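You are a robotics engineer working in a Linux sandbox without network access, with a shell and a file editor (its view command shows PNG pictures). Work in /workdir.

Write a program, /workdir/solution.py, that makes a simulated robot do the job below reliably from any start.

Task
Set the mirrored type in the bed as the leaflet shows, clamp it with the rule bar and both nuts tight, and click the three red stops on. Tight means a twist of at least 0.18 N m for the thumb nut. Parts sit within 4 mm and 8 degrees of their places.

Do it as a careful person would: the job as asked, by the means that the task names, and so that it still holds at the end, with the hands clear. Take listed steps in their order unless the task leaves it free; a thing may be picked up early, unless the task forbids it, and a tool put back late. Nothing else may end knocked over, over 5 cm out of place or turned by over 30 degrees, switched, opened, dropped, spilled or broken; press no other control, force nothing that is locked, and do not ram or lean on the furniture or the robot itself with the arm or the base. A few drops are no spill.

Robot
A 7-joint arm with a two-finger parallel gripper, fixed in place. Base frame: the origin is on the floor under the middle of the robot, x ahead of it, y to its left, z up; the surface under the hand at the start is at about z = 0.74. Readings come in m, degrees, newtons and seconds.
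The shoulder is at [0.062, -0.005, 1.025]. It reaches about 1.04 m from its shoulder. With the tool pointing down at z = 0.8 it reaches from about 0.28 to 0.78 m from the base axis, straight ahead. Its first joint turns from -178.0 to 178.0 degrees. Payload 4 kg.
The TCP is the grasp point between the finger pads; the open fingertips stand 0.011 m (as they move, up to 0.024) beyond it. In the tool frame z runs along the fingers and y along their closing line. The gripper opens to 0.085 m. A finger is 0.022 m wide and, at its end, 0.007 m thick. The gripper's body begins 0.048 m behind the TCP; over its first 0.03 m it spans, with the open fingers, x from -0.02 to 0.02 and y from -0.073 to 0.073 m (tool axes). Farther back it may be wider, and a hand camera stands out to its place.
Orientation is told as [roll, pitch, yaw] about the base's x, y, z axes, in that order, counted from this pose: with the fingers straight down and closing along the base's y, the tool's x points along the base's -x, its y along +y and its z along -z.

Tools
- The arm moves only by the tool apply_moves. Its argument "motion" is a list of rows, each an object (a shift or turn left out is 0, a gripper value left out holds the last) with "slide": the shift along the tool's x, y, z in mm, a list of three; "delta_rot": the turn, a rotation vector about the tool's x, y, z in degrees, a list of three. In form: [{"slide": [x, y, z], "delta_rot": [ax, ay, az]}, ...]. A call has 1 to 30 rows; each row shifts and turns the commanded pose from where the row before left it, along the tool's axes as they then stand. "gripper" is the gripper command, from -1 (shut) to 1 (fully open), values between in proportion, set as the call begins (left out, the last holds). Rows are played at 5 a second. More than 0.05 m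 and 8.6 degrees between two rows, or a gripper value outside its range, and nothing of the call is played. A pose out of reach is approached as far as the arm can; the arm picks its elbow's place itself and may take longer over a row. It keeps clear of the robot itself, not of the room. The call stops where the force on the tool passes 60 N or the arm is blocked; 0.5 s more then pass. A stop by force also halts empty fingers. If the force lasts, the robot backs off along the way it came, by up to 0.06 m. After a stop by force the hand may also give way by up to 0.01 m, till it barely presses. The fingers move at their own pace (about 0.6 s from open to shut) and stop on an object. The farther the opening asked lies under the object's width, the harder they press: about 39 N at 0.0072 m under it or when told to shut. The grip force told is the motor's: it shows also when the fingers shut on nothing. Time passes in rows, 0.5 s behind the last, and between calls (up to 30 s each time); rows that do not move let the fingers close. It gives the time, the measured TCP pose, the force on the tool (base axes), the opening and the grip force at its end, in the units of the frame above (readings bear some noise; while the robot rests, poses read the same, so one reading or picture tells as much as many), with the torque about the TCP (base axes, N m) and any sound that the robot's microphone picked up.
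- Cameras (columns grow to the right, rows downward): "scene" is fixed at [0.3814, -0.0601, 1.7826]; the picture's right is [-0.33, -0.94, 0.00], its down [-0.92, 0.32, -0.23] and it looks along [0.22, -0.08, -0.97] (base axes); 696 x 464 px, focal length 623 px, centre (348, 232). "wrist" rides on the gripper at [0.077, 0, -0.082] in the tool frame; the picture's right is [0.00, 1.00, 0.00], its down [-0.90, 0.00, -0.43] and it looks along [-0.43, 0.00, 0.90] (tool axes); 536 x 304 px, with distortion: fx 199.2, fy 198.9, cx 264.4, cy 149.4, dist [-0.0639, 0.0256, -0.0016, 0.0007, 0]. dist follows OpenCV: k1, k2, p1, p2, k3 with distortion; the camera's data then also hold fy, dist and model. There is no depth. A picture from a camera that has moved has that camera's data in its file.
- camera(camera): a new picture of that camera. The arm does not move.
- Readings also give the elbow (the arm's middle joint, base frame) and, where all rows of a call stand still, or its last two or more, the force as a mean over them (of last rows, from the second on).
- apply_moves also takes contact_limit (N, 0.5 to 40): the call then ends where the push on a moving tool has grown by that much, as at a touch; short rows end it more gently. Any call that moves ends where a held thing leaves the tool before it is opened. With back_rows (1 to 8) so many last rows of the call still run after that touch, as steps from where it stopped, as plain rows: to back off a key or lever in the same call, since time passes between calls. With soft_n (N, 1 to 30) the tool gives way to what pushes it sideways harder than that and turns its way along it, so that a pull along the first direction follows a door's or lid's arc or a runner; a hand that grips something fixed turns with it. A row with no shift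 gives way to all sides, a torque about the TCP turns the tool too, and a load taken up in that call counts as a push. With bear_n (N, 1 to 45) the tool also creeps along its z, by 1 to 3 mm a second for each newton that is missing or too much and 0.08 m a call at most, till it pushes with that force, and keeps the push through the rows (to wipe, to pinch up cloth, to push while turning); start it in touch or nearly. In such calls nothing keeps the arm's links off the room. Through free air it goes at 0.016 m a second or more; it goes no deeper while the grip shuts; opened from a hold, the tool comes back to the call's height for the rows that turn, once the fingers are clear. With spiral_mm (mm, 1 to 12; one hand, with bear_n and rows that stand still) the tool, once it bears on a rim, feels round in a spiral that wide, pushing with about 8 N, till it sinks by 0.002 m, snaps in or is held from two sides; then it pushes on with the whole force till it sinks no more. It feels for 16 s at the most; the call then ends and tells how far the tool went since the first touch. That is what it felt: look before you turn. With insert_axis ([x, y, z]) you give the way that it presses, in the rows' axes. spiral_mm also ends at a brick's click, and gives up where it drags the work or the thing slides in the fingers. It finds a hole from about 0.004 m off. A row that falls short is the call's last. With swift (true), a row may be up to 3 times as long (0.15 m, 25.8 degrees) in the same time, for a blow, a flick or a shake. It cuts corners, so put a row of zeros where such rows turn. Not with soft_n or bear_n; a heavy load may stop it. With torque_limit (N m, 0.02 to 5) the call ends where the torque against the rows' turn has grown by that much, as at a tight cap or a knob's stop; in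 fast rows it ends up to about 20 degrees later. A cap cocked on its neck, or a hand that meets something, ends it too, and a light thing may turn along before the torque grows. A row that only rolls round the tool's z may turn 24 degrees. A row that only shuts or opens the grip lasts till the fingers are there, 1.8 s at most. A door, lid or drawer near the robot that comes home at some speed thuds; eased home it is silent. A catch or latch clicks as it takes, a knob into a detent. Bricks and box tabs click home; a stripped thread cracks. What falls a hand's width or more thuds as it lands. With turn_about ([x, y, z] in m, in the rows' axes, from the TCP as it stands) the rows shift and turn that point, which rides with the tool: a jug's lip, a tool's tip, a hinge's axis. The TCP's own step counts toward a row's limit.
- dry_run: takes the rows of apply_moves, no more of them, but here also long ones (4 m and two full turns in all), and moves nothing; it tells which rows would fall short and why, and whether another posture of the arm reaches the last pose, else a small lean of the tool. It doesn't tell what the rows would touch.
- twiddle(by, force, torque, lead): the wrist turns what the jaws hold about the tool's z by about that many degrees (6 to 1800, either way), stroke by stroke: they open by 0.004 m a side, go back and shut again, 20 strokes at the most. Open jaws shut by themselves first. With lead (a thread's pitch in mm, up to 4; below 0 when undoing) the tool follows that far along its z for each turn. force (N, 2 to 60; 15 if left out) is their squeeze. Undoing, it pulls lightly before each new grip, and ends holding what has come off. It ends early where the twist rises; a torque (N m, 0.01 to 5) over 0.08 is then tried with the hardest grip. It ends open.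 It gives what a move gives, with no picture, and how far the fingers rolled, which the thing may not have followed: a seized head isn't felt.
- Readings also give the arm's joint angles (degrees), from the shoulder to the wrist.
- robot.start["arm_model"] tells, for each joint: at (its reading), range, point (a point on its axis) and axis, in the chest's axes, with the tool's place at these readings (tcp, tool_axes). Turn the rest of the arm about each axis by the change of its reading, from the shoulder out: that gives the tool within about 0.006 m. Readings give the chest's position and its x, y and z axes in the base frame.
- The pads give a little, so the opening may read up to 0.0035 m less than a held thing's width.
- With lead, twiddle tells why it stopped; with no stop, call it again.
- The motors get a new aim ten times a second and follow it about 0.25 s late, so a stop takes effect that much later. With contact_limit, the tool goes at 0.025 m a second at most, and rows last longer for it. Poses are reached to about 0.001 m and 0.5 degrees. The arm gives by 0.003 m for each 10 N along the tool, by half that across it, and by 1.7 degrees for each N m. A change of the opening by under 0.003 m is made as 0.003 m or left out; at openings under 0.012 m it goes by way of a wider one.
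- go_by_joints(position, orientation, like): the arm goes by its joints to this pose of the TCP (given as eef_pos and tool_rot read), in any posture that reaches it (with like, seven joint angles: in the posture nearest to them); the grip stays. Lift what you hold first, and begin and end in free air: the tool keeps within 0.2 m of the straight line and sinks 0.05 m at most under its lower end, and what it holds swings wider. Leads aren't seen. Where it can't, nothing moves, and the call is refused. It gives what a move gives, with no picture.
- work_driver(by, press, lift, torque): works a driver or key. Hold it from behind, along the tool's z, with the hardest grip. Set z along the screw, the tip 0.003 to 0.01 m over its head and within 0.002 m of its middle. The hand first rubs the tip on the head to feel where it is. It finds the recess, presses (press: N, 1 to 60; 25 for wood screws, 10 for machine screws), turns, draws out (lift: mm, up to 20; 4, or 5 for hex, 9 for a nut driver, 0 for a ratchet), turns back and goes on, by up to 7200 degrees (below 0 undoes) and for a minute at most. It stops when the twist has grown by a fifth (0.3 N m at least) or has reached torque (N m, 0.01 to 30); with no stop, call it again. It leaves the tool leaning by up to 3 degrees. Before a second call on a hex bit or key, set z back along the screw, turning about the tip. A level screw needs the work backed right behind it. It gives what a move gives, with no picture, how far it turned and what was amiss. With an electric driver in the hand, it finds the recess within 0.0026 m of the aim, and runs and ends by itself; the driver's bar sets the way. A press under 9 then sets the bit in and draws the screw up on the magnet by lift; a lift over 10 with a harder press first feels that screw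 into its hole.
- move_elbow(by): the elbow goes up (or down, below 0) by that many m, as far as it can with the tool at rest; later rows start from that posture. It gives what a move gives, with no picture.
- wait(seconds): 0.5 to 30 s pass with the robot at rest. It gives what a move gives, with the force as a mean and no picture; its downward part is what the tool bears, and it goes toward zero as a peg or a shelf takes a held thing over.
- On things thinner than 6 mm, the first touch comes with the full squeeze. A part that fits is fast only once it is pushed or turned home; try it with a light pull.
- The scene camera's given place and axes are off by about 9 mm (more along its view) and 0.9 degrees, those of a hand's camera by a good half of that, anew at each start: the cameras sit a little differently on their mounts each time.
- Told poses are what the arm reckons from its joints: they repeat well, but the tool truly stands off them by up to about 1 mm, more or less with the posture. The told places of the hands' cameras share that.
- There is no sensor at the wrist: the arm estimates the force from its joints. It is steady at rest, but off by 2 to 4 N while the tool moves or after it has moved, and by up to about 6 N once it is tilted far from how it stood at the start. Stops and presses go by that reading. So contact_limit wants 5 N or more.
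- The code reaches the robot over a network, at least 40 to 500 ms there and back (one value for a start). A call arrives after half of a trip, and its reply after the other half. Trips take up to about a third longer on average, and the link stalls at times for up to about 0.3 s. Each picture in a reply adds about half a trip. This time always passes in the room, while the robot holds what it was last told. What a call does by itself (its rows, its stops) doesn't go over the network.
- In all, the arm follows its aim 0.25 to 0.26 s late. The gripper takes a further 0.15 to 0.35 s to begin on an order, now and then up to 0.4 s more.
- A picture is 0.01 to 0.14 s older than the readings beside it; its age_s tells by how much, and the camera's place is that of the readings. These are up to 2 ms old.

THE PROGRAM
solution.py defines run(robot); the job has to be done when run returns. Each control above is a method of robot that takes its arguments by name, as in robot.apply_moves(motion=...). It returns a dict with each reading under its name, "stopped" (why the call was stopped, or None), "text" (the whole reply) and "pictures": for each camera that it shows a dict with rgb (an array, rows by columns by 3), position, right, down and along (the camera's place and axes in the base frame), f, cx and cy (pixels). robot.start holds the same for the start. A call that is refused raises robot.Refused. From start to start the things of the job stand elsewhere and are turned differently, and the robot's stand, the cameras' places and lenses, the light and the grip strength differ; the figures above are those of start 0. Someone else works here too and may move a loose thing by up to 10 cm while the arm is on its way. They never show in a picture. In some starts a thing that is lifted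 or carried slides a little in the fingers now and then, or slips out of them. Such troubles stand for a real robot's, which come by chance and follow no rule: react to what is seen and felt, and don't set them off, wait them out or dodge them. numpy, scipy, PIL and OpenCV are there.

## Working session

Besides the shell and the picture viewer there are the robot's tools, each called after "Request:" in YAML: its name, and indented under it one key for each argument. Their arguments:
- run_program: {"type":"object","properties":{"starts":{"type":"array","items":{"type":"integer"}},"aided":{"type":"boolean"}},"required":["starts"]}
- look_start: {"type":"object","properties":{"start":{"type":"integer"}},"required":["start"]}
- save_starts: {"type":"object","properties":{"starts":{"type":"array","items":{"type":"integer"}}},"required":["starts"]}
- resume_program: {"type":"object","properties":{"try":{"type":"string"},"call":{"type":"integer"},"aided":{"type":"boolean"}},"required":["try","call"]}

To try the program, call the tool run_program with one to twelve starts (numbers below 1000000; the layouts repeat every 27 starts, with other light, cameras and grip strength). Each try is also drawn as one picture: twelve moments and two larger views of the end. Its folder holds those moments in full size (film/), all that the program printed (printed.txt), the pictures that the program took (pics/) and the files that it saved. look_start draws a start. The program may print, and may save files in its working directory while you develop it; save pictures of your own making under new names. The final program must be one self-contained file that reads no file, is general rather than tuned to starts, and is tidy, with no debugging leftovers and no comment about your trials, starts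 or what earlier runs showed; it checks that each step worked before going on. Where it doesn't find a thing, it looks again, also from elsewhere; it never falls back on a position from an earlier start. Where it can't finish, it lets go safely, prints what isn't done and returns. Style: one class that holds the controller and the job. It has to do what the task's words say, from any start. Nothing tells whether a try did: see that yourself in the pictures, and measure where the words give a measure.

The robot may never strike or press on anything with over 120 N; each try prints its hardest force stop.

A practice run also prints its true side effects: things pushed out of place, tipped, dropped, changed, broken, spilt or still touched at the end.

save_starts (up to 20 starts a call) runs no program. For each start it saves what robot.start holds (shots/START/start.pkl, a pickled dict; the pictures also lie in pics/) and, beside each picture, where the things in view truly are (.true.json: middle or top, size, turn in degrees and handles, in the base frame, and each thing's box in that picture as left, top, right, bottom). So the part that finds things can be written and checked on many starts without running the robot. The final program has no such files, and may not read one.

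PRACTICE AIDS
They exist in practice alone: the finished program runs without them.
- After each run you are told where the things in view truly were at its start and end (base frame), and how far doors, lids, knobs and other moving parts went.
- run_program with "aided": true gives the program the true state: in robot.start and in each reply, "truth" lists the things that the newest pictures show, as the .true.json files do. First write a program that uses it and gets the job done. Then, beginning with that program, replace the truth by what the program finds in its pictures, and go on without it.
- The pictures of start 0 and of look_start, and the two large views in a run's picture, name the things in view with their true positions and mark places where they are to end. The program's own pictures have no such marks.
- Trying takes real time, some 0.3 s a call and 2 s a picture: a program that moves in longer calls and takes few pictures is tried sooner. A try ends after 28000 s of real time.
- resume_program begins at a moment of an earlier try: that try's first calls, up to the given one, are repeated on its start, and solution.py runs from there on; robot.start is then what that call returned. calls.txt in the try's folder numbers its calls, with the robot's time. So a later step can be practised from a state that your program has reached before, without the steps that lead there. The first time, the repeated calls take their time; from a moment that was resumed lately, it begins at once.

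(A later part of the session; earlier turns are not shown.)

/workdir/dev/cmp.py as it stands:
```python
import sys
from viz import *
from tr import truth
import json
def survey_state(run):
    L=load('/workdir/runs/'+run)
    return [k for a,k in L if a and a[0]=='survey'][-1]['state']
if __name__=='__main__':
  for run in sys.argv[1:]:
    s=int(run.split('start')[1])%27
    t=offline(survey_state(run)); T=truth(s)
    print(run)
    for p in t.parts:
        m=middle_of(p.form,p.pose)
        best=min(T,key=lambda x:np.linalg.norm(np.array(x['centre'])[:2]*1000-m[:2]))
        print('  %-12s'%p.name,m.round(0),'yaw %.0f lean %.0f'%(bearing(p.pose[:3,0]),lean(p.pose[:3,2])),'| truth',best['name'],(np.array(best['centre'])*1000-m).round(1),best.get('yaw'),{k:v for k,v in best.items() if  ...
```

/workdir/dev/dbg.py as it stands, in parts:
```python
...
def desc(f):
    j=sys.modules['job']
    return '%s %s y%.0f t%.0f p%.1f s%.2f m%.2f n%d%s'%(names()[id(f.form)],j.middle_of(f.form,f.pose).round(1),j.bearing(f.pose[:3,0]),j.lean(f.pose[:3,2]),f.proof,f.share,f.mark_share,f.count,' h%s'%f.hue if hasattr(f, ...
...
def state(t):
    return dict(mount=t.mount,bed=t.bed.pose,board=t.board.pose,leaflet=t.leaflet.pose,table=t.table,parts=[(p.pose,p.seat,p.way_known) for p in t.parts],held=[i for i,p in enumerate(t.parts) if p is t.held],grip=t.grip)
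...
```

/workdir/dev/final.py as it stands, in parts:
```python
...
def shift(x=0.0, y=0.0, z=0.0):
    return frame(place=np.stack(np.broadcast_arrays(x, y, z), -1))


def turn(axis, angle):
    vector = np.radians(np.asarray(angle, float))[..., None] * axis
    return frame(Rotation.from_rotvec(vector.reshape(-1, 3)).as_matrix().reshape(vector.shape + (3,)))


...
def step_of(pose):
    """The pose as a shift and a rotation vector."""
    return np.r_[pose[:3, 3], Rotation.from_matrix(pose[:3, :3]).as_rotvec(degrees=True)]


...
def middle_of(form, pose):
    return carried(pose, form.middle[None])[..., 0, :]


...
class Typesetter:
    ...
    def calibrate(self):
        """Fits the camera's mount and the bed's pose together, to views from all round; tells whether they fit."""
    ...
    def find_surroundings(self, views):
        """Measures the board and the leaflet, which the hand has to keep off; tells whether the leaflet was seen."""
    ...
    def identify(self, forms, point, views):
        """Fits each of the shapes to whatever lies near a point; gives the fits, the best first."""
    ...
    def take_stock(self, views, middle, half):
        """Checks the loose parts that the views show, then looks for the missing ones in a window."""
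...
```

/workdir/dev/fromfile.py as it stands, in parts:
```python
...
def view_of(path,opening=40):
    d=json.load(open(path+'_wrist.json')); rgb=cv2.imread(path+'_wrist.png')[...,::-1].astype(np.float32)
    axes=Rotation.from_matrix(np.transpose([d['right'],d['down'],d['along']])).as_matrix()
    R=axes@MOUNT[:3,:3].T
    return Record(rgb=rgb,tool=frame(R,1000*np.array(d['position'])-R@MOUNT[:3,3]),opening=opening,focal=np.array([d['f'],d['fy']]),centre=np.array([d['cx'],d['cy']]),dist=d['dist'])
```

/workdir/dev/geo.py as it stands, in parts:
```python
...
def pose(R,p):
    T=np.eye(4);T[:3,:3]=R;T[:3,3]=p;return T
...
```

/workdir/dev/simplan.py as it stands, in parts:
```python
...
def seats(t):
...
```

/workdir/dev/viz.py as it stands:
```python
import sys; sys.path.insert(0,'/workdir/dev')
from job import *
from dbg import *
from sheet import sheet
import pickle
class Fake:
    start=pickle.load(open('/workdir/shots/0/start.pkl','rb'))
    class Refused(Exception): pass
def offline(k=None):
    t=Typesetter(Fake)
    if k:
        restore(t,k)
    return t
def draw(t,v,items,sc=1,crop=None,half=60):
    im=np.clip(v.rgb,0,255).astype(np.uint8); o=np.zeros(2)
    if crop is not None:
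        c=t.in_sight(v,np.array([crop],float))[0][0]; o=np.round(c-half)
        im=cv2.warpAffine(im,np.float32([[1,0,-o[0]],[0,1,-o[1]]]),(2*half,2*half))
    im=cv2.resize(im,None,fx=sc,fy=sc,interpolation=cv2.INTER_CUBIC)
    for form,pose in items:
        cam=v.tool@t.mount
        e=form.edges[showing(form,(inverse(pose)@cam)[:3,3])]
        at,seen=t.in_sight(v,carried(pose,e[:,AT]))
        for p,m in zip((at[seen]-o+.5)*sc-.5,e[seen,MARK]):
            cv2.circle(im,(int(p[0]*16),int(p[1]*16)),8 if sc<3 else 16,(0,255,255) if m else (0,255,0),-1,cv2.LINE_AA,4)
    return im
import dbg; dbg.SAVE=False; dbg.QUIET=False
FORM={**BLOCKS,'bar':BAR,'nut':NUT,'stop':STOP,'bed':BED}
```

```bash
cd /workdir; sed -n 1300,1645p solution.py
```

```text
    def plan_shove(self, part):
        """A pose behind a part from which the shut fingertips push it to where it can be taken, and their way."""
        pose, things, plans = part.pose, self.things(but=[part]), []
        points, middle = carried(pose, part.form.corners), middle_of(part.form, pose)
        heights, sides = grid(np.arange(points[:, 2].min() + 2, points[:, 2].max() - 2.5, 0.5), (90, -90))
        for heading in range(0, 360, 15):
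            way = turn(Z, heading)[:3, 0]
            path = frame(place=np.outer((5, 15, 30), way) + 2 * Z) @ pose
            if self.clearance(path, part.form.boxes, things).min() > 0.5:
                behind = middle + (((points - middle) @ way).min() - 11) * way
                tools = shift(*behind[:2], heights + fingertip(0)) @ turn(Z, heading + sides) @ DOWN
                costs = sum(self.ease(frame(place=far * way) @ tools, 0, 0, things) for far in (0, 17, 34))
                costs += 0.3 * (heights - heights[0]) + 0.2 * np.linalg.norm(behind - middle)
                plans.append(Record(cost=costs.min(), tool=tools[costs.argmin()], way=34 * way, end=path[-1]))
        for plan in sorted(plans, key=lambda plan: plan.cost)[:8]:
            part.pose = shift(z=-2) @ plan.end
            onward = plan.cost < np.inf and self.plan_regrasp(part)
            part.pose = pose
            if onward:
                return plan
        return None

    def make_room(self, part):
        """Pushes a part that the jaws can't get at into the open, or else moves its nearest neighbour away."""
        shove = self.plan_shove(part)
        others = [other for other in self.loose() if other is not part and other.pose is not None]
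        if shove:
            self.set_opening(0)
            if self.travel(shift(z=30) @ shove.tool, [shove.tool]):
                self.untouched = False
                if self.lower(shove.tool[2, 3] + 0.8) < 1.5:
                    self.nudge(shove.way, 2, contact_limit=9)
                self.nudge(30 * Z - 0.1 * shove.way, 8)
            self.set_opening(40)
        elif others:
            other = min(others, key=lambda other: self.clearance(part.pose[None], part.form.boxes, [other]).min())
            plan = self.plan_regrasp(other)
            if plan and self.pick(other, plan) and not self.put_down(plan.seat):
                self.set_aside()
        self.lose(part)

    # ---------------------------------------------------------------------------------------- job

    def seated(self):
        return [part for part in self.parts if part.seat is not None]

    def move_bed(self, pose):
        self.bed.pose = pose
        for part in self.seated():
            part.pose = pose @ part.seat

    def find_bed(self):
        """Finds the bed anew, with all that sits in it, after it has been moved."""
        middle = self.bed.pose[:3, 3]
        views = self.look_round(middle, 300, 20)
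        tilts, yaws = grid((-6, -3, 0, 3, 6), bearing(self.bed.pose[:3, 0]) + np.arange(-60, 61, 2))
        moved = Record(form=BED)
        if not views or not self.locate(moved, turn(Y, tilts) @ turn(Z, yaws), views, middle, (130, 130)):
            raise RuntimeError("the bed was lost from sight")
        self.move_bed(moved.pose)
        self.move_bed(self.fit(BED, moved.pose, views, (2, 2, 2, 2, 2, 1), screens=self.seated()).pose)
        if np.linalg.norm(self.bed.pose[:3, 3] - middle) < 2:
            self.bed_share *= 0.7

    def sight_bed(self, views, give, screens=()):
        """The bed's pose by the views, as it creeps under the work; None, and a new search, if it isn't there."""
        bed = self.fit(BED, self.bed.pose, views, give, screens=[*self.seated(), *screens])
        return bed.pose if bed.share > self.bed_share else self.find_bed()

    def line_up(self, seat, height):
        """Brings the held part over its seat and looks at both; gives the tool's pose for that seat."""
        tool = self.bed.pose @ seat @ inverse(self.grip)
        if not self.travel(shift(z=height) @ tool, [tool]) or not self.still_held():
            return None
        view = self.picture()
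        if not self.see_held(view, (2, 0.3, 0.7, 0.3, 1.7, 0.3)):
            return None
        load = Record(form=self.held.form, pose=view.tool @ self.grip)
        bed = self.sight_bed([view], (0.7, 0.7, 0.2, 0.03, 0.03, 0.2), [load])
        if bed is None:
            return None
        self.move_bed(between(self.bed.pose, bed, 0.4))
        tool = bed @ seat @ inverse(self.grip)
        room = self.clearance(tool[None], hand_boxes(self.held_width), self.things()).min()
        return tool if room > -0.3 and lean(-tool[:3, 2]) < 8 else None

    def feed_in(self, tool, slack):
        """Lowers the held part to its seat, feeling round for the opening if it meets a rim."""
        above = self.lower(tool[2, 3])
        if above > slack and self.still_held():
            self.play([{}] * 3, bear_n=9, spiral_mm=3)
            self.move(frame(tool[:3, :3], self.tool[:3, 3]), 1)
            if self.still_held() and slack < self.tool[2, 3] - tool[2, 3] < above - 1.5:
                self.lower(tool[2, 3])
        return self.still_held() and self.tool[2, 3] - tool[2, 3] < slack

    def insert_block(self, seat):
        """Comes down beside the block's place, goes over to the neighbour, sinks in, and closes up the row."""
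        tool = self.line_up(seat, 27)
        if tool is None:
            return False
        ahead = self.bed.pose[:3, 0]
        first = seat[0, 3] + self.held.form.width / 2 > POCKET[0] / 2 - 1
        beside = frame(place=7 * Z - 3 * ahead) @ tool
        self.move(shift(z=20) @ beside)
        self.move(beside, 5, contact_limit=9)
        self.trim(beside, 0.6)
        self.nudge((1 if first else 3) * ahead)
        if not self.feed_in(tool, 1.8):
            return False
        self.nudge(1.2 * Z + (max(ahead @ (tool - self.tool)[:3, 3], 0) + 1.8) * ahead, 1)
        self.nudge(-1.2 * ahead)
        self.let_go()
        return True

    def insert_bar(self, seat):
        tool = self.line_up(seat, 28)
        if tool is None:
            return False
        self.move(shift(z=19) @ tool, 5)
        self.trim(shift(z=19) @ tool, 0.5)
        if not self.feed_in(tool, 4.5):
            return False
        self.see_held(self.picture(), (1, 0.3, 0.7, 0.3, 3, 0.3))
        if lean((self.tool @ self.grip)[:3, 2]) > 3:
            return False
        self.let_go()
        return True

    def twist(self, angle, torque):
        """Turns the nut between the jaws; gives how far the fingers went and the twist that stopped them."""
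        self.note(self.robot.twiddle(by=float(angle), force=15, lead=float(np.copysign(PITCH, angle)), torque=torque))
        why = self.reply["stopped"] or ""
        slip = re.search(r"about ([\d.]+) N m", why)
        return abs(self.reply.get("fingers rolled", 0)), float(slip[1]) if slip else torque * ("twist" in why)

    def straddle(self, seat, angle):
        """Brings the open jaws down round a nut on its stud, with room left to follow it through an angle."""
        nut = self.bed.pose @ seat
        height = fingertip(25) + 2 + PITCH * angle / 360
        if self.opening < 31:
            self.set_opening(37)
        heading = bearing((inverse(nut) @ self.tool)[:3, 0]) + 180
        self.move(nut @ shift(z=height) @ turn(Z, heading) @ DOWN, 4, contact_limit=9)
        return (inverse(nut) @ self.tool)[2, 3] < height + 3

    def turn_over(self):
        """Lays down a nut that slid past the thread: it is the wrong way up, and will be fetched as such."""
        nut = self.held
        self.set_aside()
        if nut.pose is not None:
            nut.pose = nut.pose @ shift(z=NUT_HEIGHT) @ turn(X, 180)
        return False

    def start_nut(self, seat):
        """Slips the nut over the stud's tip and runs it down to just over the bar, which one tight nut would tip."""
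        tool = self.line_up(seat, 25)
        if tool is None:
            return False
        self.move(shift(z=14) @ tool, 5)
        self.trim(shift(z=14) @ tool, 0.6)
        if not self.feed_in(shift(z=THREAD - 3) @ tool, 5.5):
            return False
        if self.tool[2, 3] - tool[2, 3] < THREAD - 2.7:
            self.nudge(25 * Z, 4)
            return self.turn_over()
        left, angle = 360 * (THREAD - 0.3) / PITCH, 480
        for _ in range(8):
            turned, felt = self.twist(angle, 0.3)
            left -= turned
            if left < 30 or felt and left < 360:
                break
            if felt:
                left += self.twist(-120, 0.5)[0]
            angle = min(left, 720)
            self.straddle(seat, angle)
        self.grip = inverse(self.tool) @ self.bed.pose @ seat
        self.let_go()
        return True

    def tighten(self, nut, torques):
        """Tries the torques on a nut till it holds one of them; gives the twist that it held."""
        tools = nut.pose @ turn(Z, np.arange(0, 360, 30)) @ shift(z=fingertip(25) + 3) @ DOWN
        joints, strains = self.postures(tools)
        tool = tools[(strains + abs(joints[:, 6]) / 100).argmin()]
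        self.set_opening(39)
        if not self.travel(shift(z=30) @ tool, [tool]):
            return 0
        bed = self.sight_bed([self.picture()], (2, 2, 0.2, 0.03, 0.03, 1))
        if bed is None:
            return 0
        self.move_bed(bed)
        felt = 0
        for torque in torques:
            if not felt and self.straddle(nut.seat, 360):
                felt = self.twist(480 if torque <= SNUG else 240, torque)[1]
        self.nudge(30 * Z, 8)
        return felt

    def rocking(self, point):
        """How the bed, where it overhangs the board, tips down to the table when it is pressed at a point."""
        outline = carried(self.bed.pose, BED_RIM.edges[:, AT])
        load = (2 * point + self.bed.pose[:3, 3]) / 3 * (1, 1, 0) + self.board.pose[2, 3] * Z
        levers = np.c_[(outline - load)[:, :2], np.ones(len(outline))]
        rest = linprog(Z, -levers, BOARD_THICKNESS * ~over(self.board, outline), bounds=(None, None))
        along_x, along_y, rise = rest.x if rest.success else np.zeros(3)
        return pose_of(np.r_[load + rise * Z, np.degrees([along_y, -along_x, 0])]) @ frame(place=-load)

    def press(self, tool, force):
        """Pushes on from a pose, following the bed as it tips, till something clicks or the force is reached."""
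        tipped = self.rocking(tool[:3, 3]) @ tool
        drop, aim, clicked = max((tool - tipped)[2, 3], 1), self.tool, False
        for pushed in range(round((tool - aim)[2, 3]) + 2, 36, 2):
            share = np.clip(((tool - self.tool)[2, 3] + 1) / drop, 0, 1)
            touch = between(tool, tipped, share)
            goal = touch @ shift(z=pushed - share * drop)
            self.move(self.tool @ inverse(aim) @ goal, 2)
            aim, clicked = goal, any(sound in str(self.reply.get("heard")) for sound in ("snap", "click"))
            if clicked or self.force[2] > force:
                break
        self.play(self.rows(self.tool @ inverse(aim) @ np.array([touch, tool]), 3) + [{}])
        return clicked

    def click_stop(self, seat):
        """Pushes the stop onto its pin; where it jams in the jaws, the fingertips press it home."""
        tool = self.line_up(seat, 25)
        if tool is None:
            return False
        self.move(shift(z=12) @ tool, 5)
        self.trim(shift(z=12) @ tool, 0.6)
        if not self.feed_in(tool, 3.5):
            return False
        stop = self.held
        stop.fast = self.press(frame(self.tool[:3, :3], (*self.tool[:2, 3], tool[2, 3] + 1)), 22)
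        self.let_go()
        for force in (32, 45):
            if not stop.fast and self.sits(stop, seat @ shift(z=1), [self.picture()]):
                top = self.bed.pose @ seat @ shift(z=STOP_HEIGHT + 1 + fingertip(0))
                tool = frame(place=top[:3, 3]) @ turn(Z, bearing(self.tool[:3, 0]) + 180) @ DOWN
                self.set_opening(0)
                self.move(shift(z=3) @ tool, 5, contact_limit=9)
                stop.fast = self.press(tool, force)
                self.nudge(15 * Z, 8)
                self.set_opening(30)
        return True

    def sits(self, part, seat, views):
        """Whether the views show a part in its seat."""
        pose = self.bed.pose @ seat
        others = [other for other in self.seated() if other is not part]
        fit = self.fit(part.form, pose, views, (1.5, 1.5, 1, 3, 3, 3), screens=others)
        miss = step_of(inverse(pose) @ fit.pose)
        return fit.share > 0.3 and (abs(miss) < (2.5, 2.5, 2.5, 3.5, 5, 5.5)).all()

    def install(self, part, seat, insert):
        """Takes a part to its seat, again and again till it is seen to sit there."""
        if part.seat is not None:
            return
        self.failed_poses = []
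        for _ in range(7):
            spun = self.fetch(part, seat)
            for _ in range(3):
                inserted = self.still_held() and insert(spun)
                if inserted or not self.still_held():
                    break
                self.nudge(20 * Z, 5)
            else:
                self.set_aside()
                self.lose(part)
            if inserted:
                if self.sits(part, spun, [self.picture()]) or self.sits(part, spun, self.inspect(part)):
                    part.seat, part.pose = spun, self.bed.pose @ spun
                    return
                self.lose(part)
        raise RuntimeError(f"the {part.name} would not go into its place")

    def all_sit(self):
        """Looks the forme over from three sides; a part that is not in its seat counts as loose again."""
        views = self.look_round(self.bed.pose[:3, 3], 190, 15)
        bed = self.sight_bed(views, (2, 2, 0.5, 0.2, 0.2, 1))
        if bed is not None:
            self.move_bed(bed)
        amiss = [part for part in self.seated()
                 if not self.sits(part, part.seat, views) and not self.sits(part, part.seat, self.inspect(part))]
        for part in amiss:
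            self.lose(part)
        return not amiss

    def survey(self):
        """Finds all that stands and lies on the table."""
        views = self.overview()
        for reach, distance in SWEEPS:
            sweep = self.sweep(reach, distance)
            if self.find_surroundings(views + sweep):
                break
        else:
            raise RuntimeError("the leaflet was not found")
        self.take_stock(sweep, self.board.pose[:3, 3] + (45, 0, 0), (300, 520))

    def set_type(self):
        for y, names in ROWS.items():
            edge = POCKET[0] / 2
            for name in names:
                block, = [block for block in self.blocks if block.form is BLOCKS[name]]
                self.install(block, shift(edge - block.form.width / 2, y, -POCKET_DEPTH), self.insert_block)
                edge -= block.form.width + 0.1

    def clamp(self):
        """Lays the bar on and tightens the nuts in turn, lightly first, till both hold well over the twist asked."""
        self.install(self.bar, shift(z=BAR_SEAT), self.insert_bar)
        for nut, stud in zip(self.nuts, STUDS):
            self.install(nut, shift(*stud, BAR_SEAT + BAR_THICKNESS), self.start_nut)
        for _ in range(2):
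            for torques in ([SNUG] * 3, (FIRM, TIGHT), (FIRM, TIGHT, TIGHT)):
                for nut in self.nuts:
                    nut.fast = self.tighten(nut, torques) >= TIGHT
            if all(nut.fast for nut in self.nuts):
                break

    def click_stops(self):
        for stop, pin in zip(self.stops, PINS):
            self.install(stop, shift(*pin), self.click_stop)

    def work(self):
        try:
            self.survey()
            for step in (self.set_type, self.clamp, self.click_stops):
                step()
                if not self.all_sit():
                    step()
        except (RuntimeError, self.robot.Refused) as trouble:
            print(f"Stopped: {trouble}.")
            if self.still_held():
                self.set_aside()
        self.move(self.raised(self.tool, 100), 30)
        undone = [f"{part.name} not in place" for part in self.loose()]
        undone += [f"{part.name} not fast" for part in self.nuts + self.stops if not part.fast]
        print("Not done: " + ", ".join(undone) if undone else "The type is set and clamped, and the stops are on.")


def run(robot):
    Typesetter(robot).work()
```

```bash
cd /workdir; ls runs/037_start238/pics | grep png | tr '\n' ' '; echo; grep -v apply_moves runs/037_start238/calls.txt | grep -v dry_run | awk '{printf "%s:%s:%s ", $1,$2,substr($4,1,3)}' | cut -c1-6000; cat dev/tile.py; cat dev/fromfile.py; cat dev/res.py; cat dev/build.py
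```

```text
000_scene.png 000_wrist.png 005_wrist.png 009_wrist.png 013_wrist.png 016_wrist.png 020_wrist.png 023_wrist.png 028_wrist.png 033_wrist.png 038_wrist.png 044_wrist.png 047_wrist.png 051_wrist.png 054_wrist.png 057_wrist.png 061_wrist.png 064_wrist.png 067_wrist.png 071_wrist.png 075_wrist.png 078_wrist.png 081_wrist.png 085_wrist.png 088_wrist.png 091_wrist.png 095_wrist.png 098_wrist.png 1000_wrist.png 1008_wrist.png 1018_wrist.png 101_wrist.png 1021_wrist.png 1024_wrist.png 1027_wrist.png 1030_wrist.png 1033_wrist.png 1037_wrist.png 1046_wrist.png 105_wrist.png 109_wrist.png 112_wrist.png 116_wrist.png 119_wrist.png 125_wrist.png 130_wrist.png 139_wrist.png 149_wrist.png 159_wrist.png 170_wrist.png 175_wrist.png 184_wrist.png 195_wrist.png 200_wrist.png 209_wrist.png 222_wrist.png 226_wrist.png 230_wrist.png 233_wrist.png 236_wrist.png 240_wrist.png 250_wrist.png 260_wrist.png 268_wrist.png 282_wrist.png 289_wrist.png 302_wrist.png 305_wrist.png 309_wrist.png 313_wrist.png 323_wrist.png 334_wrist.png 338_wrist.png 350_wrist.png 353_wrist.png 356_wrist.png 359_wrist.png 362_wrist.png 366_wrist.png 370_wrist.png 378_wrist.png 387_wrist.png 390_wrist.png 393_wrist.png 396_wrist.png 399_wrist.png 403_wrist.png 407_wrist.png 415_wrist.png 424_wrist.png 427_wrist.png 430_wrist.png 433_wrist.png 436_wrist.png 439_wrist.png 445_wrist.png 454_wrist.png 463_wrist.png 468_wrist.png 471_wrist.png 474_wrist.png 477_wrist.png 480_wrist.png 484_wrist.png 493_wrist.png 501_wrist.png 504_wrist.png 507_wrist.png 510_wrist.png 513_wrist.png 517_wrist.png 522_wrist.png 531_wrist.png 541_wrist.png 545_wrist.png 548_wrist.png 551_wrist.png 554_wrist.png 557_wrist.png 561_wrist.png 570_wrist.png 578_wrist.png 581_wrist.png 584_wrist.png 587_wrist.png 590_wrist.png 593_wrist.png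 598_wrist.png 606_wrist.png 614_wrist.png 618_wrist.png 621_wrist.png 624_wrist.png 627_wrist.png 631_wrist.png 635_wrist.png 643_wrist.png 651_wrist.png 654_wrist.png 657_wrist.png 661_wrist.png 664_wrist.png 667_wrist.png 671_wrist.png 679_wrist.png 688_wrist.png 691_wrist.png 694_wrist.png 698_wrist.png 701_wrist.png 704_wrist.png 708_wrist.png 716_wrist.png 724_wrist.png 727_wrist.png 730_wrist.png 734_wrist.png 737_wrist.png 740_wrist.png 744_wrist.png 752_wrist.png 760_wrist.png 764_wrist.png 767_wrist.png 770_wrist.png 774_wrist.png 777_wrist.png 781_wrist.png 789_wrist.png 797_wrist.png 800_wrist.png 803_wrist.png 806_wrist.png 809_wrist.png 813_wrist.png 817_wrist.png 825_wrist.png 833_wrist.png 837_wrist.png 840_wrist.png 843_wrist.png 846_wrist.png 849_wrist.png 855_wrist.png 865_wrist.png 874_wrist.png 878_wrist.png 881_wrist.png 885_wrist.png 888_wrist.png 891_wrist.png 896_wrist.png 904_wrist.png 914_wrist.png 917_wrist.png 920_wrist.png 923_wrist.png 926_wrist.png 929_wrist.png 934_wrist.png 945_wrist.png 953_wrist.png 956_wrist.png 959_wrist.png 963_wrist.png 971_wrist.png 980_wrist.png 983_wrist.png 986_wrist.png 989_wrist.png 993_wrist.png 996_wrist.png 
4:9.7:cam 7:13.3:cam 10:19.8:cam 13:23.0:cam 16:25.8:cam 19:28.8:cam 22:33.3:mov 23:33.4:cam 26:37.6:mov 27:37.7:cam 31:48.2:cam 34:53.9:mov 36:55.0:cam 39:57.2:cam 42:59.4:cam 45:61.6:cam 48:63.7:cam 51:65.9:cam 54:68.1:cam 57:70.2:cam 60:72.4:cam 63:79.2:cam 66:81.4:cam 69:83.6:cam 72:85.7:cam 75:87.9:cam 78:90.1:cam 81:92.3:cam 84:94.5:cam 87:96.6:cam 90:132.6:cam 93:136.0:cam 96:139.7:cam 99:152.1:cam 102:155.5:cam 106:168.8:mov 107:168.9:cam 111:182.8:cam 119:194.0:cam 128:206.6:cam 137:220.5:cam 147:232.8:cam 151:237.9:cam 159:250.4:cam 170:263.6:cam 174:271.1:cam 182:285.7:cam 194:299.8:cam 198:304.4:cam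 201:310.1:cam 204:314.5:cam 207:318.5:cam 211:325.7:cam 219:340.8:mov 220:340.9:cam 229:351.1:cam 237:363.3:cam 250:378.7:cam 253:386.6:go_ 256:388.7:cam 267:409.6:mov 268:409.8:cam 271:413.7:cam 274:419.2:mov 275:419.4:cam 279:426.7:cam 287:441.4:mov 288:441.5:cam 298:453.8:cam 302:462.7:cam 313:480.4:cam 316:484.8:cam 319:488.8:cam 322:498.2:cam 325:500.2:cam 328:504.7:cam 332:514.5:cam 340:524.8:cam 348:536.8:cam 351:541.1:cam 354:544.7:cam 357:553.8:cam 360:555.8:cam 363:560.2:cam 367:570.3:cam 375:580.0:cam 383:590.6:cam 386:595.0:cam 389:599.0:cam 392:608.6:cam 395:610.6:cam 398:614.9:cam 402:629.0:mov 403:629.2:cam 412:644.3:cam 420:657.2:mov 421:657.4:cam 424:662.9:mov 425:663.0:cam 428:667.0:cam 431:676.3:cam 434:678.3:cam 437:682.7:cam 441:693.0:cam 449:702.9:cam 457:713.8:cam 460:718.2:cam 463:722.1:cam 466:731.1:cam 469:733.0:cam 472:737.4:cam 476:752.2:mov 477:752.4:cam 486:767.6:cam 494:780.5:mov 495:780.6:cam 498:786.1:mov 499:786.2:cam 502:790.2:cam 505:799.4:cam 508:801.4:cam 511:805.8:cam 515:815.5:cam 523:825.2:cam 531:836.8:cam 534:841.2:cam 537:845.2:cam 540:854.6:cam 543:856.6:cam 546:861.3:cam 550:870.6:cam 558:880.2:cam 566:891.8:cam 569:897.3:mov 570:897.5:cam 573:901.4:cam 576:910.8:cam 579:912.7:cam 582:917.1:cam 586:927.7:cam 594:937.2:cam 602:949.0:cam 605:953.3:cam 608:956.9:cam 611:965.9:cam 614:967.9:cam 617:972.6:cam 621:983.0:cam 629:992.3:cam 637:1004.8:mov 638:1004.9:cam 641:1009.3:cam 644:1013.3:cam 647:1022.5:cam 650:1024.5:cam 653:1028.9:cam 657:1038.6:cam 665:1048.1:cam 673:1059.7:cam 676:1064.1:cam 679:1068.1:cam 682:1077.7:cam 685:1079.7:cam 688:1084.4:cam 692:1094.1:cam 700:1104.0:cam 708:1114.8:cam 711:1120.4:mov 712:1120.5:cam 715:1124.6:cam 718:1133.7:cam 721:1135.6:cam 724:1140.0:cam 728:1151.1:cam 736:1161.3:cam 744:1173.5:cam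 747:1177.8:cam 750:1181.8:cam 753:1190.9:cam 756:1192.8:cam 759:1197.2:cam 763:1207.2:cam 771:1217.3:cam 779:1228.1:cam 782:1233.7:mov 783:1233.8:cam 786:1237.8:cam 789:1247.3:cam 792:1249.2:cam 795:1253.6:cam 799:1268.0:mov 800:1268.1:cam 809:1284.4:mov 810:1284.5:cam 818:1297.5:mov 819:1297.6:cam 822:1303.3:mov 823:1303.4:cam 826:1307.4:cam 830:1317.9:cam 833:1319.9:cam 836:1324.3:cam 840:1334.4:cam 848:1344.1:cam 856:1356.2:mov 858:1357.3:cam 861:1361.7:cam 864:1365.7:cam 867:1374.7:cam 870:1376.7:cam 873:1381.1:cam 877:1395.6:mov 878:1395.7:cam 887:1412.6:mov 888:1412.7:cam 896:1424.5:cam 899:1428.9:cam 902:1432.9:cam 906:1443.7:cam 914:1452.9:cam 922:1466.3:mov 923:1466.5:cam 926:1470.8:cam 929:1474.8:cam 932:1484.1:cam 935:1486.1:cam 938:1490.9:cam 942:1500.7:cam 950:1510.2:cam 958:1523.0:mov 960:1524.1:cam 963:1528.5:cam 966:1532.5:cam 969:1541.8:cam 972:1543.8:cam 975:1548.2:cam 979:1559.0:cam 987:1568.5:cam 
import sys,cv2,numpy as np
out=sys.argv[1]; cols=int(sys.argv[2]); sc=float(sys.argv[3]); fs=sys.argv[4:]
ims=[]
for f in fs:
    im=cv2.imread(f); im=cv2.resize(im,None,fx=sc,fy=sc,interpolation=cv2.INTER_CUBIC if sc>1 else cv2.INTER_AREA)
    cv2.putText(im,f.split('/')[-1][:-4],(3,14),0,0.5,(0,0,255),1); ims.append(im)
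H=max(i.shape[0] for i in ims);W=max(i.shape[1] for i in ims)
rows=-(-len(ims)//cols)
M=np.zeros((H*rows,W*cols,3),np.uint8)
for k,i in enumerate(ims): M[k//cols*H:k//cols*H+i.shape[0],k%cols*W:k%cols*W+i.shape[1]]=i
cv2.imwrite(out,M)
from viz import *
import json
def view_of(path,opening=40):
    d=json.load(open(path+'_wrist.json')); rgb=cv2.imread(path+'_wrist.png')[...,::-1].astype(np.float32)
    axes=Rotation.from_matrix(np.transpose([d['right'],d['down'],d['along']])).as_matrix()
    R=axes@MOUNT[:3,:3].T
    return Record(rgb=rgb,tool=frame(R,1000*np.array(d['position'])-R@MOUNT[:3,3]),opening=opening,focal=np.array([d['f'],d['fy']]),centre=np.array([d['cx'],d['cy']]),dist=d['dist'])
# usage: res.py run 'DONE name' -> writes solution.py to resume there, prints the call number
import sys,pickle
from viz import *
run,tag=sys.argv[1],sys.argv[2]
L=load('/workdir/runs/'+run)
a,k=[(a,k) for a,k in L if 'state' in k and ' '.join(map(str,a)).startswith(tag)][-1]
pickle.dump(k['state'],open('/workdir/dev/resume.pkl','wb'))
T=[x for x in a if isinstance(x,float)][-1]
calls=[l.split() for l in open(f'/workdir/runs/{run}/calls.txt')]
print([c for c in calls if abs(float(c[1])-T)<0.06])
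open('/workdir/solution.py','w').write(f"import sys; sys.path.insert(0,'/workdir/dev')\nfrom harness import *\ndef run(robot):\n    t=resume(robot,0,'/workdir/dev/resume.pkl'); t.untouched=False; t.survey=lambda:None; t.work()\n")
import glob,ast,sys
s=''.join(open(f).read() for f in sorted(glob.glob('/workdir/dev/src/*.py'))).rstrip()+'\n'
open('/workdir/dev/job.py','w').write(s.replace('X, Y, Z = np.eye(3)','from dbg import DBG, state\nX, Y, Z = np.eye(3)',1))
drop=set()
for n in ast.walk(ast.parse(s)):
    if isinstance(n,ast.Expr) and isinstance(n.value,ast.Call) and getattr(n.value.func,'id','')=='DBG':
        drop|=set(range(n.lineno-1,n.end_lineno))
lines=[l for i,l in enumerate(s.split('\n')) if i not in drop and 'fit.hue =' not in l]
f='\n'.join(lines); ast.parse(f); assert 'DBG' not in f
open('/workdir/dev/final.py','w').write(f)
for i,l in enumerate(lines):
    if len(l)>120: print('long',i+1,len(l),l.strip()[:150])
if 'final' in sys.argv: open('/workdir/solution.py','w').write(f)
if 'dev' in sys.argv: open('/workdir/solution.py','w').write("import sys; sys.path.insert(0,'/workdir/dev')\nfrom job import *\n")
```

```bash
cd /workdir/runs/037_start238/pics; python /workdir/dev/tile.py /workdir/dev/a.png 4 0.75 $(for n in 338 350 353 356 359 362 366 370 378 387 390 393 396 399 403 407 415 424 427 430 439 445 454 463; do echo ${n}_wrist.png; done)
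```

```text
(no output)
```

View /workdir/dev/a.png

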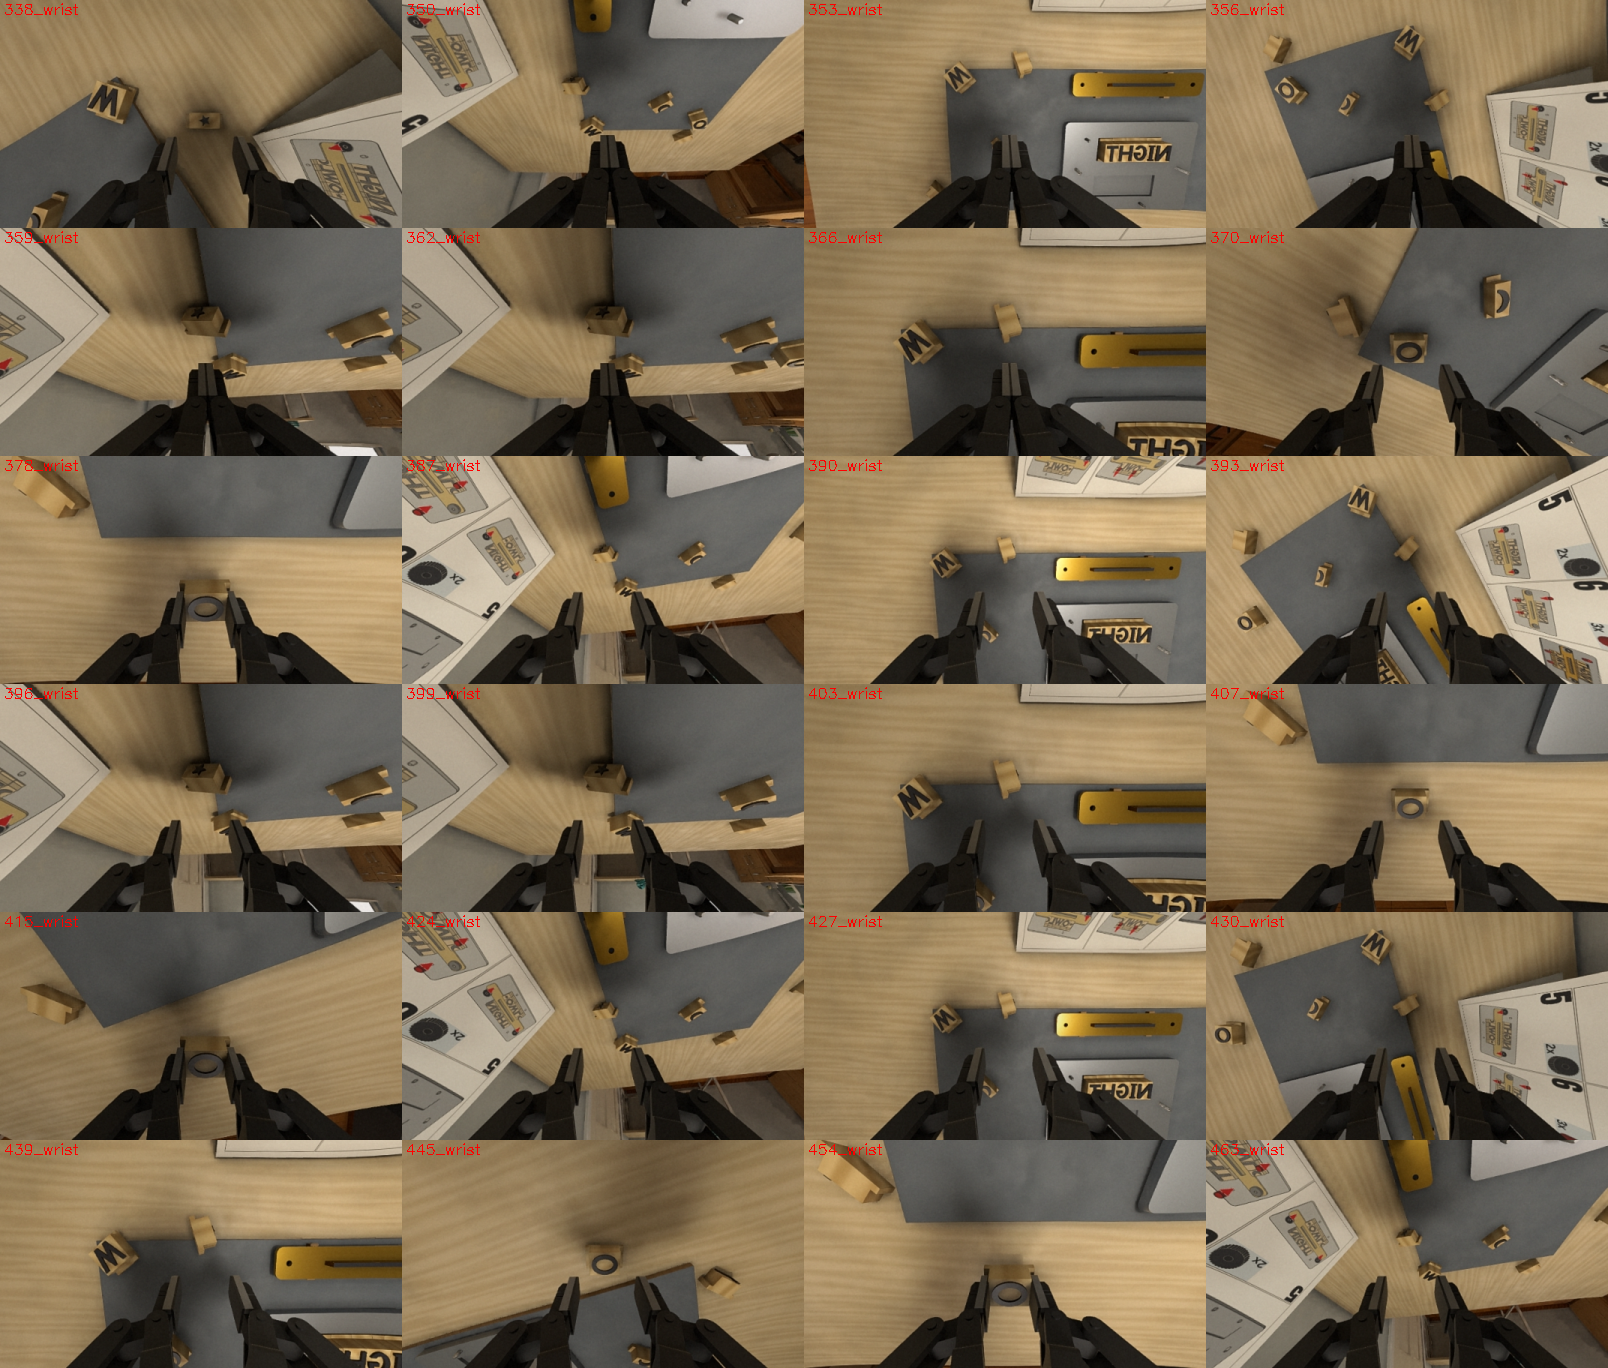

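```bash
cd /workdir/dev; cat viz.py; cat harness.py; cat dbg.py; cat simplan.py; cat p.py; ls; ls src
```

```text
import sys; sys.path.insert(0,'/workdir/dev')
from job import *
from dbg import *
from sheet import sheet
import pickle
class Fake:
    start=pickle.load(open('/workdir/shots/0/start.pkl','rb'))
    class Refused(Exception): pass
def offline(k=None):
    t=Typesetter(Fake)
    if k:
        restore(t,k)
    return t
def draw(t,v,items,sc=1,crop=None,half=60):
    im=np.clip(v.rgb,0,255).astype(np.uint8); o=np.zeros(2)
    if crop is not None:
        c=t.in_sight(v,np.array([crop],float))[0][0]; o=np.round(c-half)
        im=cv2.warpAffine(im,np.float32([[1,0,-o[0]],[0,1,-o[1]]]),(2*half,2*half))
    im=cv2.resize(im,None,fx=sc,fy=sc,interpolation=cv2.INTER_CUBIC)
    for form,pose in items:
        cam=v.tool@t.mount
        e=form.edges[showing(form,(inverse(pose)@cam)[:3,3])]
        at,seen=t.in_sight(v,carried(pose,e[:,AT]))
        for p,m in zip((at[seen]-o+.5)*sc-.5,e[seen,MARK]):
            cv2.circle(im,(int(p[0]*16),int(p[1]*16)),8 if sc<3 else 16,(0,255,255) if m else (0,255,0),-1,cv2.LINE_AA,4)
    return im
import dbg; dbg.SAVE=False; dbg.QUIET=False
FORM={**BLOCKS,'bar':BAR,'nut':NUT,'stop':STOP,'bed':BED}
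import sys; sys.path.insert(0,'/workdir/dev')
from job import *
from dbg import *
import pickle
class Proxy:
    def __init__(s,robot,start):
        s._r=robot; s.start=dict(pickle.load(open(f'/workdir/shots/{start}/start.pkl','rb'))); s.start.update({k:v for k,v in robot.start.items() if k!='chest position'})
    def __getattr__(s,n): return getattr(s._r,n)
def resume(robot,start,path):
    t=Typesetter(Proxy(robot,start)); restore(t,pickle.load(open(path,'rb'))); return t
def keep(t,name): pickle.dump(state(t),open('/workdir/dev/'+name,'wb')); print('kept',name,t.reply['time_s'])
def where(t,tag=''):
    P=inverse(t.bed.pose)@t.tool@t.grip
    print(tag,step_of(P),'F',t.bed.pose[:3,:3].T@t.force,'T',t.reply['wrist_torque'],'w%.1f'%t.opening,(t.reply['stopped'] or '')[:60],t.reply['time_s'],flush=True)
def tail(t): print('   >>',' / '.join(l for l in t.reply['text'].split('\n') if l.split(':')[0] not in ('time_s','eef_pos','tool_rot','ft_force','wrist_torque','grip_width','grip_force','joint angles','elbow','chest position','chest axes',"joints allow a turn about the tool's z of")))
def take(t,p,seat):
    for _ in range(3):
        pl=t.plan(p,t.bed.pose@seat@p.form.spins,np.zeros(len(p.form.spins)),True)
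        if t.pick(p,pl): return pl
        if p.pose is None:
            v=t.look_at(p.last_seen,260,90)+t.look_at(p.last_seen,260,200)+t.look_at(p.last_seen,260,270); t.take_stock(v,p.last_seen,(130,130))
import pickle,numpy as np,time,copy,sys
np.set_printoptions(suppress=True,linewidth=200,precision=2)
SAVE=True; QUIET=True
def pack(v):
    v=copy.copy(v); v.rgb=v.rgb.astype(np.uint8); return v
def unpack(v):
    v=copy.copy(v); v.rgb=v.rgb.astype(np.float32); return v
def names():
    j=sys.modules['job']; N={id(f):n for n,f in j.BLOCKS.items()}; N.update({id(j.BAR):'bar',id(j.NUT):'nut',id(j.STOP):'stop',id(j.BED):'bed'}); return N
def desc(f):
    j=sys.modules['job']
    return '%s %s y%.0f t%.0f p%.1f s%.2f m%.2f n%d%s'%(names()[id(f.form)],j.middle_of(f.form,f.pose).round(1),j.bearing(f.pose[:3,0]),j.lean(f.pose[:3,2]),f.proof,f.share,f.mark_share,f.count,' h%s'%f.hue if hasattr(f,'hue') else '')
def DBG(*a,**k):
    ex=[]
    if 'fit' in k: f=k.pop('fit'); ex.append(desc(f)); k['form']=names()[id(f.form)]; k['pose']=f.pose
    if 'fits' in k: ex.append(' | '.join(desc(f) for f in k.pop('fits')))
    if a:
        if QUIET:
            with open('dbg.txt','a') as f: print(*a,*ex,file=f)
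        else: print(*a,*ex,flush=True)
    if k and SAVE:
        if 'views' in k: k['views']=[pack(v) for v in k['views']]
        with open('log.pkl','ab') as f: pickle.dump((a,k),f)
def load(path):
    out=[]
    with open(path+'/log.pkl','rb') as f:
        while True:
            try: a,k=pickle.load(f)
            except EOFError: break
            if 'views' in k: k['views']=[unpack(v) for v in k['views']]
            out.append((a,k))
    return out
def state(t):
    return dict(mount=t.mount,bed=t.bed.pose,board=t.board.pose,leaflet=t.leaflet.pose,table=t.table,parts=[(p.pose,p.seat,p.way_known) for p in t.parts],held=[i for i,p in enumerate(t.parts) if p is t.held],grip=t.grip)
def restore(t,k):
    t.mount=k['mount']; t.bed.pose=k['bed']; t.board.pose=k['board']; t.leaflet.pose=k['leaflet']; t.table=k['bed'][2,3]-21; t.walls.pose=sys.modules['job'].shift(*k['board'][:3,3]) if k['board'] is not None else t.walls.pose
    for p,a in zip(t.parts,k.get('parts',[])): p.pose,p.seat,p.way_known=a if len(a)==3 else (a[0],None,False)
    if k.get('held'): t.held=t.parts[k['held'][0]]; t.grip=k['grip']
import sys,time
from viz import *
from cmp import survey_state
def seats(t):
    out=[]
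    for y,names in ROWS.items():
        edge=POCKET[0]/2
        for name in names:
            b,=[b for b in t.blocks if b.form is BLOCKS[name]]
            out.append((b,shift(edge-b.form.width/2,y,-POCKET_DEPTH))); edge-=b.form.width+.1
    out.append((t.bar,shift(z=BAR_SEAT)))
    out+=[(n,shift(*s,BAR_SEAT+BAR_THICKNESS)) for n,s in zip(t.nuts,STUDS)]
    out+=[(n,shift(*s)) for n,s in zip(t.stops,PINS)]
    return out
def sim(run,verbose=False):
    t=offline(survey_state(run)); t.opening=60; t.walls.pose=shift(*t.board.pose[:3,3])
    print(run)
    for p,seat in seats(t):
        if p.pose is None: print('  ',p.name,'MISSING'); continue
        t0=time.time(); log=[]; m=middle_of(p.form,p.pose); l=lean(p.pose[:3,2])
        for it in range(4):
            pl=t.plan(p,t.holds(p,True),t.bed.pose@seat@p.form.spins)
            if pl: log.append('direct c%.1f lean%.0f o%.0f'%(pl.cost,lean(-pl.tool[:3,2]),pl.opening-pl.width)); break
            pl=t.plan_regrasp(p)
            if not pl: log.append('NO PLAN'); break
            log.append('regrasp c%.1f w%.0f lean%.0f->%.0f seatlean%.0f'%(pl.cost,pl.width,lean(-pl.tool[:3,2]),lean(-(pl.seat@inverse(pl.grip))[:3,2]),lean(pl.seat[:3,2]))); p.pose=pl.seat
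        if verbose or len(log)>1 or 'NO' in log[0] or pl.cost>4: print('   %-11s r%.0f t%.0f'%(p.name,np.hypot(*m[:2]),l),' | '.join(log),'%.1fs'%(time.time()-t0))
        p.seat=seat; p.pose=t.bed.pose@seat
if __name__=='__main__':
    for run in sys.argv[1:]: sim(run)
import sys
def rep(f,a,b):
    p='/workdir/dev/src/'+f; s=open(p).read()
    assert s.count(a)==1,(f,s.count(a),a[:60])
    open(p,'w').write(s.replace(a,b))
__pycache__
a.png
b.png
ba.py
bedx.pkl
build.py
cmp.py
cmp2.py
dbg.py
e1.py
e2.py
e3.py
e4.py
e5.py
e6.py
ed.py
ends.py
ex.py
final.py
final_036.py
fitbed.py
fitbed2.py
fitblk.py
fitmat.py
fitrest.py
fromfile.py
geo.py
glyph.py
glyph2.py
harness.py
held.pkl
job.py
lint.py
m0.png
m12.png
m2.py
m6.png
mont.py
mount.py
near.sh
p.py
res.py
resume.pkl
s0.pkl
s0b.pkl
s0c.pkl
s0d.pkl
sheet.py
simplan.py
src
t1.py
t2.py
t3.py
t4.py
t5.py
t6.py
t7.py
tab.py
tab2.py
tile.py
tr.py
views.pkl
viz.py
w1.py
w2.py
w3.py
w4.py
w5.py
w6.py
w7.py
w8.py
x1.py
x2.py
x3.py
a_shapes.py
b_vision.py
c_arm.py
d_see.py
e_find.py
f_hand.py
g_job.py
```

```bash
cd /workdir/dev; python build.py; cmp final.py final_036.py && echo "src == final_036"; cat > y1.py <<'E'
from fromfile import *
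import glob,os
P='/workdir/runs/037_start238/pics/'
N=sorted(int(os.path.basename(f).split('_')[0]) for f in glob.glob(P+'*_wrist.png'))
V={n:view_of(P+'%03d'%n,85 if n<125 else 40) for n in N if 0<n<445}
for n in (350,353,356,359,362,366): V[n].opening=0
t=offline()
t.bed.pose=shift(553,225,761)@turn(Z,-90); t.board.pose=shift(593,225,749); t.walls.pose=t.board.pose.copy()
cal=iter([[V[n]] for n in (13,16,20,23,28,33,38)])
t.look_at=lambda *a,**k: next(cal)
print(t.calibrate(),step_of(t.bed.pose))
sweep=[V[n] for n in N if 44<=n<=101]
print(t.find_surroundings([V[5],V[9]]+sweep),step_of(t.board.pose),step_of(t.leaflet.pose))
t.look_at=lambda *a,**k: []
t.take_stock(sweep, t.board.pose[:3, 3] + (45, 0, 0), (300, 520))
for p in t.parts: print(p.name, None if p.pose is None else middle_of(p.form,p.pose))
from simplan import seats
for p,s in seats(t)[:5]: p.seat=s; p.pose=t.bed.pose@s
star=t.parts[5]
fits=t.identify([star.form],np.array([735,414,755.]),[V[n] for n in (387,390,393,396,399,403)])
for f in fits[:5]: print(desc(f))
star.pose=fits[0].pose; print(star.pose)
pickle.dump(state(t),open('s238.pkl','wb'))
cv2.imwrite('a.png',np.hstack([draw(t,V[n],[(star.form,star.pose)],4,middle_of(star.form,star.pose),45) for n in (393,396,399,403)])[...,::-1])
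E
python y1.py 2>&1 | tail -32
```

```text
src == final_036
peak [562. 554. 757.] N [574.6 563.7 756.3] y124 t19 p11.8 s0.69 m0.82 n703 h[0.17 0.47] | N [574.6 563.7 756.3] y124 t19 p11.8 s0.69 m0.82 n703 h[0.17 0.47]
doubt L [496.3 573.7 749.8] y90 t90 p9.6 s0.72 m0.81 n388 h[0.2  0.61] | L [496.3 573.7 749.8] y89 t90 p9.6 s0.72 m0.81 n388 h[0.2  0.61] | L [496.3 573.7 749.7] y-116 t90 p9.3 s0.71 m0.67 n389 h[0.2  0.61]
peak [513. 581. 757.] L [496.3 573.7 749.8] y90 t90 p9.6 s0.72 m0.81 n388 h[0.2  0.61] | L [496.3 573.7 749.8] y90 t90 p9.6 s0.72 m0.81 n388 h[0.2  0.61]
peak [558. -10. 757.] nut [557.   -9.4 755.1] y-2 t0 p11.7 s0.88 m0.86 n322 h[0.03 0.06] | nut [557.   -9.4 755.1] y-4 t0 p11.7 s0.88 m0.86 n319 h[0.03 0.05]
peak [538. -86. 757.] nut [538.  -84.3 755.2] y-4 t0 p11.1 s0.86 m0.77 n319 h[0.04 0.08] | nut [538.  -84.3 755.2] y0 t0 p11.1 s0.85 m0.77 n319 h[0.04 0.09]
doubt T [433.  381.8 752.4] y-28 t90 p8.0 s0.74 m0.00 n251 h[0.2 0.6] | T [433.  381.8 752.4] y-27 t90 p8.0 s0.74 m0.00 n251 h[0.2 0.6] | T [433.  381.7 752.4] y-167 t90 p7.9 s0.74 m0.00 n246 h[0.2 0.6]
peak [450. 365. 757.] T [432.6 381.9 751.6] y42 t90 p8.6 s0.77 m0.00 n254 h[0.21 0.63] | T [432.6 381.9 751.6] y43 t90 p8.6 s0.77 m0.00 n254 h[0.21 0.63]
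peak [496. -59. 757.] stop [488.7 -64.8 756.5] y147 t91 p9.5 s0.83 m0.00 n248 h[1.02 1.18] | stop [488.7 -64.8 756.5] y-33 t91 p9.5 s0.83 m0.00 n248 h[1.02 1.18]
peak [660. -16. 757.] stop [668.7 -18.5 756.5] y-16 t88 p9.4 s0.81 m0.00 n264 h[0.98 1.14] | stop [668.7 -18.5 756.5] y164 t88 p9.4 s0.81 m0.00 n264 h[0.98 1.14]
peak [516.  13. 757.] stop [518.1   4.6 756.7] y11 t91 p10.3 s0.86 m0.00 n262 h[0.95 1.09] | stop [518.1   4.6 756.7] y-169 t91 p10.3 s0.86 m0.00 n262 h[0.95 1.09]
N [574.57 563.71 756.31]
I [452.77 440.42 758.88]
G [615.01  74.57 760.28]
H [650.82 417.45 760.67]
T [432.64 381.94 751.58]
star [786.54 444.85 751.39]
O [502.74 498.52 760.54]
W [713.79 517.55 760.65]
L [496.3  573.75 749.76]
moon [590.59 449.55 760.32]
rule bar [701.99 225.57 766.33]
first nut [557.02  -9.41 755.1 ]
second nut [537.96 -84.32 755.22]
first stop [488.74 -64.83 756.53]
second stop [668.67 -18.51 756.51]
third stop [518.06   4.57 756.69]
star [736.  415.2 755.1] y1 t96 p9.5 s0.77 m0.74 n308
star [736.  415.2 755.1] y1 t96 p9.5 s0.77 m0.74 n308
[[  0.39  -0.89   0.25 733.37]
 [  0.    -0.27  -0.96 425.32]
 [  0.92   0.38  -0.1  756.21]
 [  0.     0.     0.     1.  ]]
```

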